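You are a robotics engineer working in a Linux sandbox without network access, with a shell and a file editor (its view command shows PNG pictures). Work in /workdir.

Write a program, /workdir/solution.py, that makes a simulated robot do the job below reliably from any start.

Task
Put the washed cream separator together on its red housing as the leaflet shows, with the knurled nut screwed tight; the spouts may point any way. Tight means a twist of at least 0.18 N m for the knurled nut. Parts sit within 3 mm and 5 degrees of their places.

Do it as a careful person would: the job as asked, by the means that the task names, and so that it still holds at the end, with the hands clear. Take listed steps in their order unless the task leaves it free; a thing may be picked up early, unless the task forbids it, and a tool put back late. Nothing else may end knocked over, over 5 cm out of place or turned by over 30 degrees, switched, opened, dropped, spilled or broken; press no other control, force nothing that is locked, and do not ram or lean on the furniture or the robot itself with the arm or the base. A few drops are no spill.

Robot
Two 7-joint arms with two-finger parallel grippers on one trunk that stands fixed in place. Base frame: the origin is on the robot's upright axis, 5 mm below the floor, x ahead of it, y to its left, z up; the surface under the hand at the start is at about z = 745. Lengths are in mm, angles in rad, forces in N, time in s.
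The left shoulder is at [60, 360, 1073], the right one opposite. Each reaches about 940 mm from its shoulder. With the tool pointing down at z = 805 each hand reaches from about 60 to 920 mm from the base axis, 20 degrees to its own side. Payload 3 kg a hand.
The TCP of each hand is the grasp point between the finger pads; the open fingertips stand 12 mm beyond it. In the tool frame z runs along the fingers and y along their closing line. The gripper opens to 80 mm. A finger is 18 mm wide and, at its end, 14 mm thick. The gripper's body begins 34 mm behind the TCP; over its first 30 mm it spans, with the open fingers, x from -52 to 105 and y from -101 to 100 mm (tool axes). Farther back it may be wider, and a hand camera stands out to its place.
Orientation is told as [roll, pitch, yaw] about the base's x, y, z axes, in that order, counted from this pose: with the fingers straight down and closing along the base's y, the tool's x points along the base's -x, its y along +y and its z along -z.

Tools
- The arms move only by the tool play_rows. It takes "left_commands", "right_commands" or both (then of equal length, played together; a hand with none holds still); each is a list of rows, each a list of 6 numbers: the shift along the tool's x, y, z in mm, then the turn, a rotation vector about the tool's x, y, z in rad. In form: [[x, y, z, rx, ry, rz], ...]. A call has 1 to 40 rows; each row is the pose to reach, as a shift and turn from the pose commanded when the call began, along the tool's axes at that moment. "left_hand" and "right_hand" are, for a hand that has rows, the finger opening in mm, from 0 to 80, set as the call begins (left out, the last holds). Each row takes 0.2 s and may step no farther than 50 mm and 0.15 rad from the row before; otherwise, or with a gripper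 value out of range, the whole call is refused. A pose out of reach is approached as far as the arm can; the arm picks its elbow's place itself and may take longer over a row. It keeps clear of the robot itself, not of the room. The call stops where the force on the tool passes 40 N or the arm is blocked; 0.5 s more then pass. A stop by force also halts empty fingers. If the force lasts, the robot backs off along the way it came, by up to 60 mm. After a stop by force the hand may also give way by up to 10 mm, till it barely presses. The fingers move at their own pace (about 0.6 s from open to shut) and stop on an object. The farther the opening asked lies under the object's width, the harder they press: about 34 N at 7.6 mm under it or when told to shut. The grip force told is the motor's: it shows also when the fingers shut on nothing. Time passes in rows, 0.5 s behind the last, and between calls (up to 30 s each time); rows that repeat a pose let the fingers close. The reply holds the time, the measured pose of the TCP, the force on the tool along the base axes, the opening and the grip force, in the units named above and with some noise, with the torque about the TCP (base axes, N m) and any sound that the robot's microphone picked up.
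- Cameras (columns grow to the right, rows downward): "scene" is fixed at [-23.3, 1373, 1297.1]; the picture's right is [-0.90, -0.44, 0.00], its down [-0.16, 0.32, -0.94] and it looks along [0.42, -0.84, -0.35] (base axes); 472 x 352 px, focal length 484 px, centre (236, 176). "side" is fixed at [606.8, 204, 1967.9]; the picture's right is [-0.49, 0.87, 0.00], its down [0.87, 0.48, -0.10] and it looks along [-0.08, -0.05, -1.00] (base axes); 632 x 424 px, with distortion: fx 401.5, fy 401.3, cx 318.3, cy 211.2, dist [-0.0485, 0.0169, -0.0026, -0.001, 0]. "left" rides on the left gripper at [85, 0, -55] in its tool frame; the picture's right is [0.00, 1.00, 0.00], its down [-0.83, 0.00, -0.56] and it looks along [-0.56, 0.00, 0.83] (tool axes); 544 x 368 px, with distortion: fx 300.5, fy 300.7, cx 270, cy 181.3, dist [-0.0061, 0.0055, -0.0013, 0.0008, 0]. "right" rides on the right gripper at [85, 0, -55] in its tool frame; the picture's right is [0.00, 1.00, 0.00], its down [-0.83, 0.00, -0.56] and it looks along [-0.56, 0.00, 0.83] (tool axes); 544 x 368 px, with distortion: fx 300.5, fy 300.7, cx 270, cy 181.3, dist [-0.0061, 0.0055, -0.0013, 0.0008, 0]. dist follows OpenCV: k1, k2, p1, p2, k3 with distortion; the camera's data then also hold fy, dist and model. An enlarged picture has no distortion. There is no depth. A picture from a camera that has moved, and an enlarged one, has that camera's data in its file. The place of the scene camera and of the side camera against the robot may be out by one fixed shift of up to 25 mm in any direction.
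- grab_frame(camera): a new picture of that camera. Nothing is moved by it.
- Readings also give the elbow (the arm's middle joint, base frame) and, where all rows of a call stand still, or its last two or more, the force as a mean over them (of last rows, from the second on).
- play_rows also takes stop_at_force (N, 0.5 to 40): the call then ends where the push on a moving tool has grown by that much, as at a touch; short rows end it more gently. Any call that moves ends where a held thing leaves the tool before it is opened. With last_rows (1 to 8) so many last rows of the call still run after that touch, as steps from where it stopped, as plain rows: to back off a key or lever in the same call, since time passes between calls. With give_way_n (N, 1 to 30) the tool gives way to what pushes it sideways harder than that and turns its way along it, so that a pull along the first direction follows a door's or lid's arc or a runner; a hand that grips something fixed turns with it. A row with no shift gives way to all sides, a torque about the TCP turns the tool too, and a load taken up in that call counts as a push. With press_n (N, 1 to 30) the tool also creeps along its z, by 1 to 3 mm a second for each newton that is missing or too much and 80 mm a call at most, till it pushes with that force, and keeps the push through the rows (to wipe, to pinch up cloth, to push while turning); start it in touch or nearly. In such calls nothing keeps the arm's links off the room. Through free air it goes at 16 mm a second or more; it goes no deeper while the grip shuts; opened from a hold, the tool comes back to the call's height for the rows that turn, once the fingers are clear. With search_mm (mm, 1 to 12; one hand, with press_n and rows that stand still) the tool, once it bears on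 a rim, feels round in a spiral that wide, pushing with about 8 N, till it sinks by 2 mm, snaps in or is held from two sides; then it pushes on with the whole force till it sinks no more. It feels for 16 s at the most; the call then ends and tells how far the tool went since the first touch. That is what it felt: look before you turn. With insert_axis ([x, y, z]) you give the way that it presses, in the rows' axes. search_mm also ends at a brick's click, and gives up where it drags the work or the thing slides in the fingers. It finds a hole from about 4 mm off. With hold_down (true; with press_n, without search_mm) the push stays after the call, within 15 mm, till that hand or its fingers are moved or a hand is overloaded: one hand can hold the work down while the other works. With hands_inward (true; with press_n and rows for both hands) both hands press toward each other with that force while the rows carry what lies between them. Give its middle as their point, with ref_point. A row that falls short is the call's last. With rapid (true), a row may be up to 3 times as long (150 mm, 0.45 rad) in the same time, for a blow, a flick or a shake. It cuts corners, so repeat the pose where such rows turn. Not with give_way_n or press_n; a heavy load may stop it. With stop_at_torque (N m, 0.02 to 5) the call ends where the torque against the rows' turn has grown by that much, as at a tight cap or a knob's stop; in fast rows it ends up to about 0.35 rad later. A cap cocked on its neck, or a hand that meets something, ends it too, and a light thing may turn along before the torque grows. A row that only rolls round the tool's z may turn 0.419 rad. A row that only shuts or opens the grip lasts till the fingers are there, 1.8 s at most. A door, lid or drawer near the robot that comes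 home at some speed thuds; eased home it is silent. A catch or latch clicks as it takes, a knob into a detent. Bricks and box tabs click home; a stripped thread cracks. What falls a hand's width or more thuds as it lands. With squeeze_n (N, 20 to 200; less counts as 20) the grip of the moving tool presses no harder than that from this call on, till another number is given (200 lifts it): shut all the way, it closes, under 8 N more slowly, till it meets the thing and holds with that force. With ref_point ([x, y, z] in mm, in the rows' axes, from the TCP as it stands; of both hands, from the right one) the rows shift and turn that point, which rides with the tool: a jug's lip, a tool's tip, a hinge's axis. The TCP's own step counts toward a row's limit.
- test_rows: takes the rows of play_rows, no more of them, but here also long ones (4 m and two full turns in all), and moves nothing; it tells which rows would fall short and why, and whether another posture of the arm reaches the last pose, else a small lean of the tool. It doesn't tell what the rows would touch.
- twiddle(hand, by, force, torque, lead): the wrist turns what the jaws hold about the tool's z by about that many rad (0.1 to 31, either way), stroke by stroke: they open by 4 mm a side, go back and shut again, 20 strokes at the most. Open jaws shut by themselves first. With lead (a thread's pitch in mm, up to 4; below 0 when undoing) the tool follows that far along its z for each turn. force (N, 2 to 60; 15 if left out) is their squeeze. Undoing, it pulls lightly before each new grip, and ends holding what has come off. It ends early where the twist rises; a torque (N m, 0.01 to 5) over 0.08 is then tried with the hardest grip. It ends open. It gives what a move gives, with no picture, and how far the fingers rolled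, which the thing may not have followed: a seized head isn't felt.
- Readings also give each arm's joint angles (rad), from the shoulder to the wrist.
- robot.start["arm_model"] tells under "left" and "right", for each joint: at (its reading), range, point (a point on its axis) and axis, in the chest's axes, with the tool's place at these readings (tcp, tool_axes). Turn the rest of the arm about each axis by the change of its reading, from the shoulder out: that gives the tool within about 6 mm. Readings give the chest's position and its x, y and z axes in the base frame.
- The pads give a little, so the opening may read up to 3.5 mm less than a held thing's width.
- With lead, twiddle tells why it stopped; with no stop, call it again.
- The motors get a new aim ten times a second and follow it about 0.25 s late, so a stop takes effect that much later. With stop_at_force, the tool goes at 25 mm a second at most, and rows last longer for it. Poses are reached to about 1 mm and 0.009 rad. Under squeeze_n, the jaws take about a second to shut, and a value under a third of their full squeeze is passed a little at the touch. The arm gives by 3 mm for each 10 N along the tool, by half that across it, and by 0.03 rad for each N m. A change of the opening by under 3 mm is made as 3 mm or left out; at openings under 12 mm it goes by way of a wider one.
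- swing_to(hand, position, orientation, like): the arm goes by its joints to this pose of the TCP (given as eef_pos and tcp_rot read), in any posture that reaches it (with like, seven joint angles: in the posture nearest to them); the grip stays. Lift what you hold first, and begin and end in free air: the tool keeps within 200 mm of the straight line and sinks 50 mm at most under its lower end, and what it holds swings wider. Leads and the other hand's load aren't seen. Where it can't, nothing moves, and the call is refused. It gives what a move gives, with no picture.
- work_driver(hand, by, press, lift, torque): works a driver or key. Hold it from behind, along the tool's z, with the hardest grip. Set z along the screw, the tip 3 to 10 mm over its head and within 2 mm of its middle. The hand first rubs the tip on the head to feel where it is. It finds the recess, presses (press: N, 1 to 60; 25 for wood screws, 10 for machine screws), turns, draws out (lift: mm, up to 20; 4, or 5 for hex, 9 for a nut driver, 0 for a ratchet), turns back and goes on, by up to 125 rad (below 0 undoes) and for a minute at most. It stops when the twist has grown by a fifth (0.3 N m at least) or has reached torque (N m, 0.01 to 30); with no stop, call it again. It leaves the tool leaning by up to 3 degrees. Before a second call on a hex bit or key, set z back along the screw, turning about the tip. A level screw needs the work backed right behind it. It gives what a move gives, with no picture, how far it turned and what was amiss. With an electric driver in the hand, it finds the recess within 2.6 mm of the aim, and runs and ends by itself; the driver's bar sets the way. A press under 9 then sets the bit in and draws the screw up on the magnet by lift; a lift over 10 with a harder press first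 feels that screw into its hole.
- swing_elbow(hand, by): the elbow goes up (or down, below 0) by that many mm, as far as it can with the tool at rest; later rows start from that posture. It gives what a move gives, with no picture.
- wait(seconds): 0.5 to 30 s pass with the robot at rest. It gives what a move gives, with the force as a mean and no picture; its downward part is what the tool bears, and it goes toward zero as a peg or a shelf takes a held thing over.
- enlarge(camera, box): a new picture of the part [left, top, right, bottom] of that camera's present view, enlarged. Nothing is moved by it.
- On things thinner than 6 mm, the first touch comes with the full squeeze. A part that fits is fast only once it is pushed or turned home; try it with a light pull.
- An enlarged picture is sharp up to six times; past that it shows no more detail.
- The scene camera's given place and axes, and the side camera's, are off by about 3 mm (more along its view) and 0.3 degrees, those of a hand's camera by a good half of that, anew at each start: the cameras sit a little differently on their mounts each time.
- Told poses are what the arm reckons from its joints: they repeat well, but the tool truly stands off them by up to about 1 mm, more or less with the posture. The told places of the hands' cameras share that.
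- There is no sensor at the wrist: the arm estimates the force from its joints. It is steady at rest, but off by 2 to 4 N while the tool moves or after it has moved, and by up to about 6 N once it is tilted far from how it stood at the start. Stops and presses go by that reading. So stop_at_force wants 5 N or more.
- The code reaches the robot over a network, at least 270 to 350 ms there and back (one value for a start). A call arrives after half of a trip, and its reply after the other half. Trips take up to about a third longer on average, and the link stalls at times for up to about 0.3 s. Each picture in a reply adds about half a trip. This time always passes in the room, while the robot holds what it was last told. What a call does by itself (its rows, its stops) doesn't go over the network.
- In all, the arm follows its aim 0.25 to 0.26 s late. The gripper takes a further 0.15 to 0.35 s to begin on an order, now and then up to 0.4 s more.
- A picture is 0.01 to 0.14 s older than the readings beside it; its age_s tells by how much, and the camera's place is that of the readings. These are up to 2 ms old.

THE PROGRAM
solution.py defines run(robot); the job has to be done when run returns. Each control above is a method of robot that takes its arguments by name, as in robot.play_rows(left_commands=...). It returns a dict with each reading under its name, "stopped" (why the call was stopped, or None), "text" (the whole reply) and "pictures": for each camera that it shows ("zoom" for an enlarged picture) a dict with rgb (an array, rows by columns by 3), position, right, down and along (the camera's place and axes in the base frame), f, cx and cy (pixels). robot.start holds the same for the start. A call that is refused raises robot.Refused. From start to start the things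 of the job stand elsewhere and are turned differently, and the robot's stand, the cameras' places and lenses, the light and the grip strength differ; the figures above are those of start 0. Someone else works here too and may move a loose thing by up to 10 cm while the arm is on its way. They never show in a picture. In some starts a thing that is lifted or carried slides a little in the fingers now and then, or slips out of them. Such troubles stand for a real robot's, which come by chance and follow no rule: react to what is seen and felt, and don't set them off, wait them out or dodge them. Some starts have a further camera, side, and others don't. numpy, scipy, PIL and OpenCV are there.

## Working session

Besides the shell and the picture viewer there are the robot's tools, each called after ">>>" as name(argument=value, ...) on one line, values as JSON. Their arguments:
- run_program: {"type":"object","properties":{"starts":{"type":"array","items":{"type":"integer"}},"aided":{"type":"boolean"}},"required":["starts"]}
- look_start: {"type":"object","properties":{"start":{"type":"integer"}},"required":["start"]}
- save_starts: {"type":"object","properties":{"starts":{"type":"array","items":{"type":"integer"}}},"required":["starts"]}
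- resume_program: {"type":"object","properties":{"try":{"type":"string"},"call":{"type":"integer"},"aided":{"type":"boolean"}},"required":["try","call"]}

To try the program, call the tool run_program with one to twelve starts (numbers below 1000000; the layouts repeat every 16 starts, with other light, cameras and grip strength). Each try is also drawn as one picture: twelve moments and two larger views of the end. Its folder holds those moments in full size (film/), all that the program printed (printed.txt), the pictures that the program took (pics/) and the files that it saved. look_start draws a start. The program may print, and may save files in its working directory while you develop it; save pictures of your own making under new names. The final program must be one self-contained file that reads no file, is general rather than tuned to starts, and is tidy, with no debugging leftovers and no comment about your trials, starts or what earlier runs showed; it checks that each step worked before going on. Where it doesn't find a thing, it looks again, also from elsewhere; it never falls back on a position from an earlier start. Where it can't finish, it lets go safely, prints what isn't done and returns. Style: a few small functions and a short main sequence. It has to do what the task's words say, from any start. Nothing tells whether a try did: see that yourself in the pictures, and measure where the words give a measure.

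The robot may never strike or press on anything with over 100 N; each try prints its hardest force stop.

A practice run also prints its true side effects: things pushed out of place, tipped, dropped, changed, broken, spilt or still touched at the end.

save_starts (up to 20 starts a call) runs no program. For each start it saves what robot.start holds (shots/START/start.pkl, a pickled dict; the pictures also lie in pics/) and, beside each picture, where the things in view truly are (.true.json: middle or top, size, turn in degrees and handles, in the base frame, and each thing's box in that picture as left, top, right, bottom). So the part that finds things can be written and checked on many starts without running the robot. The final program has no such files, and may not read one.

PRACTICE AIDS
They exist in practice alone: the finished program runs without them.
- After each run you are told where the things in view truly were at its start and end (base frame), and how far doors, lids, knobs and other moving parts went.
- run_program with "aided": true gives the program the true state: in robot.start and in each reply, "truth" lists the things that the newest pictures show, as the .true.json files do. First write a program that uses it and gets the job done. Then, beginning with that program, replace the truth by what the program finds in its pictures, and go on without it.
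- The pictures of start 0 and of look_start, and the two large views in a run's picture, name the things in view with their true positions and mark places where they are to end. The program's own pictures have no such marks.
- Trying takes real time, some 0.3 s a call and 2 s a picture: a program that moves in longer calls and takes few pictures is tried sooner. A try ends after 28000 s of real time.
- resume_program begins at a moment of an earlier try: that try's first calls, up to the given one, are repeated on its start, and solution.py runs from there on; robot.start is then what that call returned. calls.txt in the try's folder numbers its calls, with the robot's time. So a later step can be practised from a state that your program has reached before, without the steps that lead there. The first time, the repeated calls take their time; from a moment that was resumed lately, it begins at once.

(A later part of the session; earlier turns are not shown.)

>>> run_program(starts=[508,509,510,511,512,513,514,515,516,517,518,519])

```text
start 508: the program ran to its end; ended at 984 s after 536 calls; force stops 0; side effects: none; picture: runs/062_start508/film.png
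truly, at the start (base frame, mm): bowl base middle [604.0, -1.0, 783.0], turned -164.0 degrees; rubber ring middle [819.0, 109.0, 754.0], turned -107.0 degrees; cone disc middle [556.0, -173.0, 750.0], turned 96.0 degrees; cone disc middle [593.0, -286.0, 750.0], turned 95.0 degrees; cone disc middle [586.0, -478.0, 750.0], turned -61.0 degrees; cone disc middle [609.0, -362.0, 750.0], turned -84.0 degrees; necked disc middle [703.0, -223.0, 757.0], turned 7.0 degrees; bowl hood middle [518.0, 404.0, 772.0], turned 81.0 degrees; skim milk spout middle [876.0, -137.0, 759.0], turned 100.0 degrees; cream spout middle [761.0, -410.0, 763.0], turned 103.0 degrees; float chamber middle [559.0, 128.0, 762.0], turned 6.0 degrees; float middle [550.0, 301.0, 755.0], turned 151.0 degrees; milk tank middle [773.0, 365.0, 799.0], turned -77.0 degrees; knurled nut middle [885.0, -324.0, 746.0], turned 85.0 degrees; ring rest middle [819.0, 109.0, 746.0], turned -17.0 degrees
truly, at the end (base frame, mm): bowl base middle [747.0, -14.0, 876.0], turned 73.0 degrees; rubber ring middle [747.0, -14.0, 841.0], turned 141.0 degrees; cone disc middle [747.0, -14.0, 852.0], turned -16.0 degrees; cone disc middle [748.0, -13.0, 858.0], turned -3.0 degrees; cone disc middle [748.0, -13.0, 870.0], turned 144.0 degrees; cone disc middle [748.0, -13.0, 864.0], turned -173.0 degrees; necked disc middle [748.0, -14.0, 883.0], turned -95.0 degrees; bowl hood middle [747.0, -14.0, 875.0], turned -69.0 degrees; skim milk spout middle [771.0, 23.0, 867.0], turned 56.0 degrees; cream spout middle [704.0, -25.0, 901.0], turned -165.0 degrees; float chamber middle [747.0, -13.0, 938.0], turned 17.0 degrees; float middle [747.0, -15.0, 941.0], turned 130.0 degrees; milk tank middle [747.0, -14.0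, 1011.0], turned -93.0 degrees; knurled nut middle [747.0, -14.0, 912.0], turned -46.0 degrees
cone disc: stopped in row 6 (right hand): the held thing left the tool; the commanded pose is now the measured one
The separator is put together.

start 509: the program ran to its end; ended at 888 s after 495 calls; force stops 0; side effects: none; picture: runs/062_start509/film.png
truly, at the start (base frame, mm): bowl base middle [386.0, 10.0, 782.0], turned 9.0 degrees; rubber ring middle [695.0, 125.0, 754.0], turned -86.0 degrees; cone disc middle [347.0, -158.0, 749.0], turned 18.0 degrees; cone disc middle [362.0, -255.0, 749.0], turned 104.0 degrees; cone disc middle [387.0, -350.0, 749.0], turned -95.0 degrees; cone disc middle [356.0, -427.0, 749.0], turned -96.0 degrees; necked disc middle [457.0, -175.0, 756.0], turned 10.0 degrees; bowl hood middle [472.0, 483.0, 771.0], turned -102.0 degrees; skim milk spout middle [644.0, -266.0, 758.0], turned -91.0 degrees; cream spout middle [502.0, -336.0, 762.0], turned 91.0 degrees; float chamber middle [397.0, 185.0, 761.0], turned 114.0 degrees; float middle [478.0, 386.0, 754.0], turned 0.0 degrees; milk tank middle [680.0, 341.0, 798.0], turned 81.0 degrees; knurled nut middle [611.0, -110.0, 745.0], turned 51.0 degrees; ring rest middle [695.0, 125.0, 745.0], turned 4.0 degrees; leaflet middle [893.0, -288.0, 872.0], turned -93.0 degrees
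truly, at the end (base frame, mm): bowl base middle [531.0, -9.0, 875.0], turned -121.0 degrees; rubber ring middle [531.0, -9.0, 841.0], turned 104.0 degrees; cone disc middle [531.0, -9.0, 851.0], turned -120.0 degrees; cone disc middle [532.0, -9.0, 857.0], turned -19.0 degrees; cone disc middle [532.0, -9.0, 863.0], turned 157.0 degrees; cone disc middle [531.0, -8.0, 869.0], turned 174.0 degrees; necked disc middle [531.0, -8.0, 882.0], turned -118.0 degrees; bowl hood middle [532.0, -9.0, 874.0], turned 60.0 degrees; skim milk spout middle [537.0, -52.0, 866.0], turned -83.0 degrees; cream spout middle [488.0, -4.0, 900.0], turned 173.0 degrees; float chamber middle [531.0, -9.0, 937.0], turned 90.0 degrees; float middle [531.0, -8.0, 940.0], turned -42.0 degrees; milk tank middle [532.0, -8.0, 1010.0], turned 44.0 degrees; knurled nut middle [531.0, -9.0, 911.0], turned -174.0 degrees
The separator is put together.

start 510: the program ran to its end; ended at 903 s after 489 calls; force stops 0; side effects: none; picture: runs/062_start510/film.png
truly, at the start (base frame, mm): bowl base middle [380.0, -204.0, 788.0], turned 90.0 degrees; rubber ring middle [721.0, -52.0, 759.0], turned -72.0 degrees; cone disc middle [493.0, -333.0, 755.0], turned -26.0 degrees; cone disc middle [478.0, -712.0, 755.0], turned 66.0 degrees; cone disc middle [388.0, -528.0, 755.0], turned 94.0 degrees; cone disc middle [437.0, -615.0, 755.0], turned 138.0 degrees; necked disc middle [632.0, -111.0, 762.0], turned 5.0 degrees; bowl hood middle [344.0, 172.0, 777.0], turned -40.0 degrees; skim milk spout middle [642.0, -389.0, 764.0], turned -83.0 degrees; cream spout middle [550.0, -507.0, 768.0], turned 97.0 degrees; float chamber middle [360.0, -38.0, 767.0], turned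 -81.0 degrees; float middle [292.0, 353.0, 760.0], turned 73.0 degrees; milk tank middle [610.0, 220.0, 804.0], turned -16.0 degrees; knurled nut middle [720.0, -196.0, 751.0], turned 178.0 degrees
truly, at the end (base frame, mm): bowl base middle [535.0, -161.0, 881.0], turned -134.0 degrees; rubber ring middle [535.0, -160.0, 846.0], turned 65.0 degrees; cone disc middle [535.0, -161.0, 857.0], turned 104.0 degrees; cone disc middle [535.0, -161.0, 875.0], turned -82.0 degrees; cone disc middle [535.0, -161.0, 863.0], turned -78.0 degrees; cone disc middle [535.0, -161.0, 869.0], turned -54.0 degrees; necked disc middle [535.0, -161.0, 888.0], turned -123.0 degrees; bowl hood middle [536.0, -161.0, 880.0], turned 86.0 degrees; skim milk spout middle [565.0, -194.0, 872.0], turned -48.0 degrees; cream spout middle [496.0, -182.0, 906.0], turned -151.0 degrees; float chamber middle [535.0, -160.0, 943.0], turned -90.0 degrees; float middle [534.0, -159.0, 946.0], turned 27.0 degrees; milk tank middle [535.0, -160.0, 1016.0], turned -51.0 degrees; knurled nut middle [535.0, -161.0, 917.0], turned -66.0 degrees
cone disc: the cone disc is not held as it should be
The separator is put together.

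start 511: the program ran to its end; ended at 1019 s after 540 calls; force stops 0; side effects: none; picture: runs/062_start511/film.png
truly, at the start (base frame, mm): bowl base middle [570.0, 71.0, 774.0], turned 137.0 degrees; rubber ring middle [875.0, 243.0, 745.0], turned -94.0 degrees; cone disc middle [607.0, -68.0, 740.0], turned 139.0 degrees; cone disc middle [588.0, -183.0, 740.0], turned -74.0 degrees; cone disc middle [670.0, -310.0, 740.0], turned -72.0 degrees; cone disc middle [644.0, -443.0, 740.0], turned -167.0 degrees; necked disc middle [687.0, -156.0, 747.0], turned -123.0 degrees; bowl hood middle [541.0, 356.0, 762.0], turned 123.0 degrees; skim milk spout middle [875.0, -192.0, 749.0], turned -84.0 degrees; cream spout middle [782.0, -310.0, 753.0], turned 96.0 degrees; float chamber middle [707.0, 176.0, 752.0], turned 128.0 degrees; float middle [534.0, 470.0, 745.0], turned 8.0 degrees; milk tank middle [775.0, 455.0, 790.0], turned -128.0 degrees; knurled nut middle [781.0, -176.0, 737.0], turned -84.0 degrees; ring rest middle [875.0, 243.0, 737.0], turned -4.0 degrees
truly, at the end (base frame, mm): bowl base middle [770.0, 37.0, 867.0], turned -67.0 degrees; rubber ring middle [770.0, 38.0, 832.0], turned 62.0 degrees; cone disc middle [770.0, 37.0, 842.0], turned -73.0 degrees; cone disc middle [771.0, 37.0, 848.0], turned 95.0 degrees; cone disc middle [770.0, 37.0, 854.0], turned 101.0 degrees; cone disc middle [770.0, 37.0, 860.0], turned 18.0 degrees; necked disc middle [770.0, 37.0, 873.0], turned 49.0 degrees; bowl hood middle [770.0, 37.0, 865.0], turned -110.0 degrees; skim milk spout middle [804.0, 9.0, 857.0], turned -40.0 degrees; cream spout middle [729.0, 23.0, 891.0], turned -161.0 degrees; float chamber middle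 [770.0, 36.0, 928.0], turned 120.0 degrees; float middle [769.0, 36.0, 931.0], turned -30.0 degrees; milk tank middle [770.0, 36.0, 1002.0], turned -174.0 degrees; knurled nut middle [770.0, 37.0, 903.0], turned 45.0 degrees
necked disc: the necked disc is no longer where it was
The separator is put together.

start 512: the program ran to its end; ended at 891 s after 510 calls; force stops 0; side effects: none; picture: runs/062_start512/film.png
truly, at the start (base frame, mm): bowl base middle [355.0, 213.0, 788.0], turned -92.0 degrees; rubber ring middle [713.0, 275.0, 759.0], turned -90.0 degrees; cone disc middle [417.0, 93.0, 754.0], turned 5.0 degrees; cone disc middle [545.0, -368.0, 754.0], turned 120.0 degrees; cone disc middle [365.0, -117.0, 754.0], turned -76.0 degrees; cone disc middle [359.0, -216.0, 754.0], turned -20.0 degrees; necked disc middle [374.0, -8.0, 761.0], turned 154.0 degrees; bowl hood middle [348.0, 665.0, 776.0], turned 97.0 degrees; skim milk spout middle [646.0, -44.0, 763.0], turned -87.0 degrees; cream spout middle [540.0, -139.0, 767.0], turned 94.0 degrees; float chamber middle [441.0, 362.0, 766.0], turned -64.0 degrees; float middle [455.0, 516.0, 759.0], turned 28.0 degrees; milk tank middle [715.0, 556.0, 804.0], turned 108.0 degrees; knurled nut middle [544.0, 51.0, 751.0], turned -90.0 degrees; leaflet middle [856.0, -161.0, 877.0], turned -96.0 degrees; ring rest middle [713.0, 275.0, 751.0], turned 0.0 degrees
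truly, at the end (base frame, mm): bowl base middle [552.0, 190.0, 881.0], turned 54.0 degrees; rubber ring middle [552.0, 190.0, 846.0], turned 52.0 degrees; cone disc middle [552.0, 191.0, 856.0], turned 139.0 degrees; cone disc middle [552.0, 190.0, 874.0], turned -50.0 degrees; cone disc middle [552.0, 190.0, 862.0], turned 71.0 degrees; cone disc middle [552.0, 190.0, 868.0], turned 142.0 degrees; necked disc middle [552.0, 190.0, 887.0], turned -66.0 degrees; bowl hood middle [552.0, 190.0, 879.0], turned 168.0 degrees; skim milk spout middle [566.0, 149.0, 871.0], turned -70.0 degrees; cream spout middle [508.0, 190.0, 905.0], turned -180.0 degrees; float chamber middle [552.0, 190.0, 942.0], turned -97.0 degrees; float middle [551.0, 190.0, 945.0], turned -12.0 degrees; milk tank middle [552.0, 191.0, 1016.0], turned 73.0 degrees; knurled nut middle [552.0, 190.0, 916.0], turned -50.0 degrees
The separator is put together.

start 513: the program ran to its end; ended at 1014 s after 545 calls; force stops 0; side effects: none; picture: runs/062_start513/film.png
truly, at the start (base frame, mm): bowl base middle [305.0, 0.0, 786.0], turned -92.0 degrees; rubber ring middle [689.0, 99.0, 757.0], turned -109.0 degrees; cone disc middle [400.0, -112.0, 753.0], turned 55.0 degrees; cone disc middle [288.0, -156.0, 753.0], turned -45.0 degrees; cone disc middle [335.0, -322.0, 753.0], turned -84.0 degrees; cone disc middle [342.0, -448.0, 753.0], turned -12.0 degrees; necked disc middle [574.0, -74.0, 760.0], turned 95.0 degrees; bowl hood middle [292.0, 378.0, 775.0], turned 102.0 degrees; skim milk spout middle [539.0, -226.0, 762.0], turned -92.0 degrees; cream spout middle [512.0, -446.0, 766.0], turned 149.0 degrees; float chamber middle [292.0, 175.0, 765.0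], turned 29.0 degrees; float middle [301.0, 478.0, 758.0], turned -28.0 degrees; milk tank middle [500.0, 400.0, 802.0], turned -95.0 degrees; knurled nut middle [363.0, -221.0, 749.0], turned -106.0 degrees; leaflet middle [769.0, -288.0, 876.0], turned -94.0 degrees; ring rest middle [689.0, 99.0, 749.0], turned -19.0 degrees
truly, at the end (base frame, mm): bowl base middle [469.0, 16.0, 879.0], turned -169.0 degrees; rubber ring middle [469.0, 15.0, 844.0], turned 168.0 degrees; cone disc middle [469.0, 16.0, 855.0], turned 12.0 degrees; cone disc middle [470.0, 16.0, 861.0], turned -108.0 degrees; cone disc middle [469.0, 16.0, 867.0], turned -114.0 degrees; cone disc middle [470.0, 16.0, 873.0], turned -14.0 degrees; necked disc middle [469.0, 16.0, 886.0], turned -27.0 degrees; bowl hood middle [469.0, 16.0, 878.0], turned -7.0 degrees; skim milk spout middle [484.0, -26.0, 870.0], turned -70.0 degrees; cream spout middle [429.0, -1.0, 904.0], turned -157.0 degrees; float chamber middle [470.0, 16.0, 941.0], turned 71.0 degrees; float middle [469.0, 17.0, 944.0], turned -80.0 degrees; milk tank middle [469.0, 16.0, 1014.0], turned -153.0 degrees; knurled nut middle [469.0, 16.0, 915.0], turned -168.0 degrees
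rubber ring: it does not show on its seat
cream spout: stopped in row 9 (right hand): the held thing left the tool; the commanded pose is now the measured one
The separator is put together.

start 514: the program ran to its end; ended at 1125 s after 616 calls; force stops 1, the hardest at 54 N; side effects: none; picture: runs/062_start514/film.png
truly, at the start (base frame, mm): bowl base middle [503.0, 69.0, 785.0], turned -79.0 degrees; rubber ring middle [869.0, 189.0, 756.0], turned -71.0 degrees; cone disc middle [541.0, -50.0, 752.0], turned 166.0 degrees; cone disc middle [588.0, -463.0, 752.0], turned -43.0 degrees; cone disc middle [502.0, -234.0, 752.0], turned 172.0 degrees; cone disc middle [555.0, -322.0, 752.0], turned -77.0 degrees; necked disc middle [620.0, -160.0, 759.0], turned -143.0 degrees; bowl hood middle [476.0, 429.0, 774.0], turned -35.0 degrees; skim milk spout middle [795.0, -111.0, 761.0], turned -63.0 degrees; cream spout middle [735.0, -373.0, 765.0], turned -102.0 degrees; float chamber middle [596.0, 266.0, 764.0], turned -111.0 degrees; float middle [433.0, 189.0, 757.0], turned -23.0 degrees; milk tank middle [809.0, 481.0, 801.0], turned -82.0 degrees; knurled nut middle [656.0, -33.0, 748.0], turned 35.0 degrees; ring rest middle [869.0, 189.0, 748.0], turned 19.0 degrees
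truly, at the end (base frame, mm): bowl base middle [677.0, 95.0, 878.0], turned -163.0 degrees; rubber ring middle [677.0, 95.0, 843.0], turned 141.0 degrees; cone disc middle [677.0, 95.0, 854.0], turned 76.0 degrees; cone disc middle [677.0, 95.0, 872.0], turned -92.0 degrees; cone disc middle [677.0, 95.0, 860.0], turned 96.0 degrees; cone disc middle [677.0, 96.0, 866.0], turned -140.0 degrees; necked disc middle [677.0, 95.0, 885.0], turned 134.0 degrees; skim milk spout middle [712.0, 69.0, 869.0], turned -37.0 degrees; cream spout middle [633.0, 94.0, 903.0], turned -178.0 degrees; float chamber middle [678.0, 95.0, 940.0], turned -138.0 degrees; float middle [677.0, 96.0, 943.0], turned -22.0 degrees; milk tank middle [677.0, 96.0, 1013.0], turned -114.0 degrees; knurled nut middle [677.0, 95.0, 914.0], turned -91.0 degrees
cream spout: it does not show on its seat
skim milk spout: the skim milk spout is no longer where it was
The separator is put together.

start 515: the program ran to its end; ended at 941 s after 520 calls; force stops 0; side effects: none; picture: runs/062_start515/film.png
truly, at the start (base frame, mm): bowl base middle [567.0, -136.0, 774.0], turned 31.0 degrees; rubber ring middle [828.0, -7.0, 746.0], turned -67.0 degrees; cone disc middle [582.0, -300.0, 741.0], turned -2.0 degrees; cone disc middle [477.0, -238.0, 741.0], turned 27.0 degrees; cone disc middle [495.0, -458.0, 741.0], turned -164.0 degrees; cone disc middle [484.0, -623.0, 741.0], turned -79.0 degrees; necked disc middle [682.0, -293.0, 748.0], turned -164.0 degrees; bowl hood middle [605.0, 297.0, 763.0], turned -81.0 degrees; skim milk spout middle [788.0, -401.0, 750.0], turned -96.0 degrees; cream spout middle [669.0, -458.0, 754.0], turned 86.0 degrees; float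 chamber middle [565.0, 29.0, 753.0], turned -176.0 degrees; float middle [633.0, 174.0, 746.0], turned -76.0 degrees; milk tank middle [869.0, 254.0, 790.0], turned -64.0 degrees; knurled nut middle [564.0, -554.0, 737.0], turned 160.0 degrees
truly, at the end (base frame, mm): bowl base middle [717.0, -114.0, 867.0], turned 21.0 degrees; rubber ring middle [717.0, -114.0, 833.0], turned -11.0 degrees; cone disc middle [717.0, -114.0, 843.0], turned 6.0 degrees; cone disc middle [717.0, -114.0, 849.0], turned 28.0 degrees; cone disc middle [717.0, -114.0, 855.0], turned -140.0 degrees; cone disc middle [717.0, -114.0, 861.0], turned -30.0 degrees; necked disc middle [717.0, -114.0, 874.0], turned 179.0 degrees; bowl hood middle [716.0, -114.0, 866.0], turned -113.0 degrees; skim milk spout middle [717.0, -158.0, 858.0], turned -91.0 degrees; cream spout middle [738.0, -75.0, 892.0], turned 63.0 degrees; float chamber middle [718.0, -114.0, 929.0], turned -164.0 degrees; float middle [716.0, -114.0, 932.0], turned -102.0 degrees; milk tank middle [717.0, -113.0, 1002.0], turned -75.0 degrees; knurled nut middle [717.0, -114.0, 903.0], turned 156.0 degrees
The separator is put together.

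start 516: the program ran to its end; ended at 860 s after 476 calls; force stops 0; side effects: none; picture: runs/062_start516/film.png
truly, at the start (base frame, mm): bowl base middle [306.0, 76.0, 793.0], turned -177.0 degrees; rubber ring middle [604.0, 181.0, 764.0], turned -86.0 degrees; cone disc middle [430.0, -114.0, 759.0], turned 138.0 degrees; cone disc middle [332.0, -140.0, 759.0], turned 21.0 degrees; cone disc middle [375.0, -241.0, 759.0], turned -114.0 degrees; cone disc middle [316.0, -384.0, 759.0], turned 146.0 degrees; necked disc middle [435.0, 160.0, 766.0], turned -99.0 degrees; bowl hood middle [477.0, 539.0, 781.0], turned -139.0 degrees; skim milk spout middle [651.0, -149.0, 768.0], turned 1.0 degrees; cream spout middle [544.0, -447.0, 772.0], turned -98.0 degrees; float chamber middle [455.0, 269.0, 771.0], turned -101.0 degrees; float middle [345.0, 365.0, 764.0], turned -91.0 degrees; milk tank middle [714.0, 408.0, 809.0], turned -32.0 degrees; knurled nut middle [419.0, 96.0, 756.0], turned -180.0 degrees; ring rest middle [604.0, 181.0, 756.0], turned 4.0 degrees; leaflet middle [898.0, -225.0, 882.0], turned -103.0 degrees
truly, at the end (base frame, mm): bowl base middle [533.0, 25.0, 886.0], turned -2.0 degrees; rubber ring middle [533.0, 25.0, 851.0], turned 16.0 degrees; cone disc middle [533.0, 25.0, 861.0], turned -55.0 degrees; cone disc middle [533.0, 25.0, 867.0], turned -176.0 degrees; cone disc middle [533.0, 25.0, 873.0], turned 65.0 degrees; cone disc middle [533.0, 25.0, 879.0], turned 6.0 degrees; necked disc middle [533.0, 25.0, 892.0], turned 99.0 degrees; bowl hood middle [533.0, 25.0, 884.0], turned -35.0 degrees; skim milk spout middle [569.0, 49.0, 876.0], turned 34.0 degrees; cream spout middle [549.0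, -15.0, 910.0], turned -67.0 degrees; float chamber middle [532.0, 25.0, 947.0], turned -138.0 degrees; float middle [532.0, 24.0, 950.0], turned -128.0 degrees; milk tank middle [532.0, 25.0, 1021.0], turned -74.0 degrees; knurled nut middle [533.0, 25.0, 921.0], turned -74.0 degrees
The separator is put together.

start 517: the program ran to its end; ended at 1022 s after 572 calls; force stops 0; side effects: none; picture: runs/062_start517/film.png
truly, at the start (base frame, mm): bowl base middle [400.0, -1.0, 783.0], turned 157.0 degrees; rubber ring middle [691.0, 128.0, 754.0], turned -52.0 degrees; cone disc middle [532.0, 152.0, 749.0], turned -26.0 degrees; cone disc middle [365.0, -203.0, 749.0], turned 107.0 degrees; cone disc middle [492.0, -322.0, 749.0], turned -138.0 degrees; cone disc middle [386.0, -341.0, 749.0], turned -132.0 degrees; necked disc middle [518.0, -210.0, 756.0], turned -57.0 degrees; bowl hood middle [371.0, 475.0, 771.0], turned 180.0 degrees; skim milk spout middle [641.0, -246.0, 758.0], turned -91.0 degrees; cream spout middle [643.0, -461.0, 762.0], turned 19.0 degrees; float chamber middle [417.0, 129.0, 761.0], turned -83.0 degrees; float middle [360.0, 267.0, 754.0], turned 13.0 degrees; milk tank middle [551.0, 398.0, 799.0], turned -173.0 degrees; knurled nut middle [447.0, -555.0, 746.0], turned -109.0 degrees; ring rest middle [691.0, 128.0, 746.0], turned 38.0 degrees
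truly, at the end (base frame, mm): bowl base middle [571.0, -20.0, 876.0], turned 49.0 degrees; rubber ring middle [572.0, -20.0, 841.0], turned 156.0 degrees; cone disc middle [572.0, -20.0, 851.0], turned -132.0 degrees; cone disc middle [571.0, -20.0, 857.0], turned 26.0 degrees; cone disc middle [571.0, -20.0, 863.0], turned 157.0 degrees; cone disc middle [571.0, -19.0, 869.0], turned 164.0 degrees; necked disc middle [571.0, -20.0, 882.0], turned -130.0 degrees; bowl hood middle [571.0, -20.0, 874.0], turned 39.0 degrees; skim milk spout middle [573.0, -64.0, 866.0], turned -87.0 degrees; cream spout middle [599.0, 14.0, 900.0], turned 50.0 degrees; float chamber middle [571.0, -19.0, 937.0], turned -102.0 degrees; float middle [572.0, -20.0, 940.0], turned -6.0 degrees; milk tank middle [572.0, -18.0, 1011.0], turned 135.0 degrees; knurled nut middle [571.0, -20.0, 911.0], turned -152.0 degrees
cone disc: stopped in row 8 (right hand): the held thing left the tool; the commanded pose is now the measured one
cone disc: the cone disc is no longer where it was
The separator is put together.

start 518: the program ran to its end; ended at 906 s after 499 calls; force stops 0; side effects: none; picture: runs/062_start518/film.png
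truly, at the start (base frame, mm): bowl base middle [575.0, 11.0, 790.0], turned 81.0 degrees; rubber ring middle [868.0, 59.0, 762.0], turned -67.0 degrees; cone disc middle [617.0, -95.0, 757.0], turned 137.0 degrees; cone disc middle [552.0, -232.0, 757.0], turned -81.0 degrees; cone disc middle [596.0, -351.0, 757.0], turned -102.0 degrees; cone disc middle [706.0, -526.0, 757.0], turned -76.0 degrees; necked disc middle [639.0, -211.0, 764.0], turned -94.0 degrees; bowl hood middle [632.0, 374.0, 779.0], turned 103.0 degrees; skim milk spout middle [848.0, -266.0, 766.0], turned -92.0 degrees; cream spout middle [731.0, -360.0, 770.0], turned 91.0 degrees; float chamber middle [575.0, 161.0, 769.0], turned -98.0 degrees; float middle [694.0, 195.0, 762.0], turned 168.0 degrees; milk tank middle [882.0, 388.0, 806.0], turned -74.0 degrees; knurled nut middle [746.0, -206.0, 753.0], turned -97.0 degrees
truly, at the end (base frame, mm): bowl base middle [750.0, -14.0, 883.0], turned -53.0 degrees; rubber ring middle [751.0, -14.0, 849.0], turned -114.0 degrees; cone disc middle [751.0, -14.0, 859.0], turned -3.0 degrees; cone disc middle [751.0, -13.0, 865.0], turned 161.0 degrees; cone disc middle [750.0, -13.0, 871.0], turned 156.0 degrees; cone disc middle [750.0, -13.0, 877.0], turned 141.0 degrees; necked disc middle [751.0, -13.0, 890.0], turned 148.0 degrees; bowl hood middle [751.0, -13.0, 882.0], turned -52.0 degrees; skim milk spout middle [788.0, -37.0, 874.0], turned -33.0 degrees; cream spout middle [708.0, -22.0, 908.0], turned -168.0 degrees; float chamber middle [751.0, -13.0, 945.0], turned -77.0 degrees; float middle [751.0, -13.0, 948.0], turned 154.0 degrees; milk tank middle [751.0, -13.0, 1018.0], turned -118.0 degrees; knurled nut middle [750.0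, -14.0, 919.0], turned 136.0 degrees
The separator is put together.

start 519: the program ran to its end; ended at 892 s after 503 calls; force stops 0; side effects: none; picture: runs/062_start519/film.png
truly, at the start (base frame, mm): bowl base middle [531.0, -69.0, 780.0], turned -127.0 degrees; rubber ring middle [855.0, 23.0, 751.0], turned -124.0 degrees; cone disc middle [543.0, -175.0, 746.0], turned -82.0 degrees; cone disc middle [629.0, -246.0, 746.0], turned -61.0 degrees; cone disc middle [678.0, -351.0, 746.0], turned 164.0 degrees; cone disc middle [478.0, -429.0, 746.0], turned -9.0 degrees; necked disc middle [508.0, 37.0, 753.0], turned 177.0 degrees; bowl hood middle [546.0, 364.0, 768.0], turned -78.0 degrees; skim milk spout middle [830.0, -253.0, 755.0], turned -93.0 degrees; cream spout middle [727.0, -527.0, 759.0], turned -67.0 degrees; float chamber middle [649.0, 136.0, 758.0], turned -88.0 degrees; float middle [527.0, 263.0, 751.0], turned 89.0 degrees; milk tank middle [820.0, 368.0, 796.0], turned 42.0 degrees; knurled nut middle [720.0, -237.0, 743.0], turned -26.0 degrees
truly, at the end (base frame, mm): bowl base middle [710.0, -58.0, 873.0], turned 132.0 degrees; rubber ring middle [710.0, -58.0, 838.0], turned 120.0 degrees; cone disc middle [709.0, -58.0, 848.0], turned -167.0 degrees; cone disc middle [709.0, -57.0, 854.0], turned -141.0 degrees; cone disc middle [709.0, -58.0, 860.0], turned 136.0 degrees; cone disc middle [709.0, -58.0, 866.0], turned -70.0 degrees; necked disc middle [709.0, -58.0, 879.0], turned 66.0 degrees; bowl hood middle [710.0, -58.0, 871.0], turned 158.0 degrees; skim milk spout middle [745.0, -83.0, 863.0], turned -36.0 degrees; cream spout middle [740.0, -88.0, 897.0], turned -45.0 degrees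; float chamber middle [709.0, -57.0, 934.0], turned -86.0 degrees; float middle [710.0, -57.0, 937.0], turned 68.0 degrees; milk tank middle [709.0, -56.0, 1008.0], turned 20.0 degrees; knurled nut middle [710.0, -58.0, 909.0], turned -166.0 degrees
The separator is put together.
```

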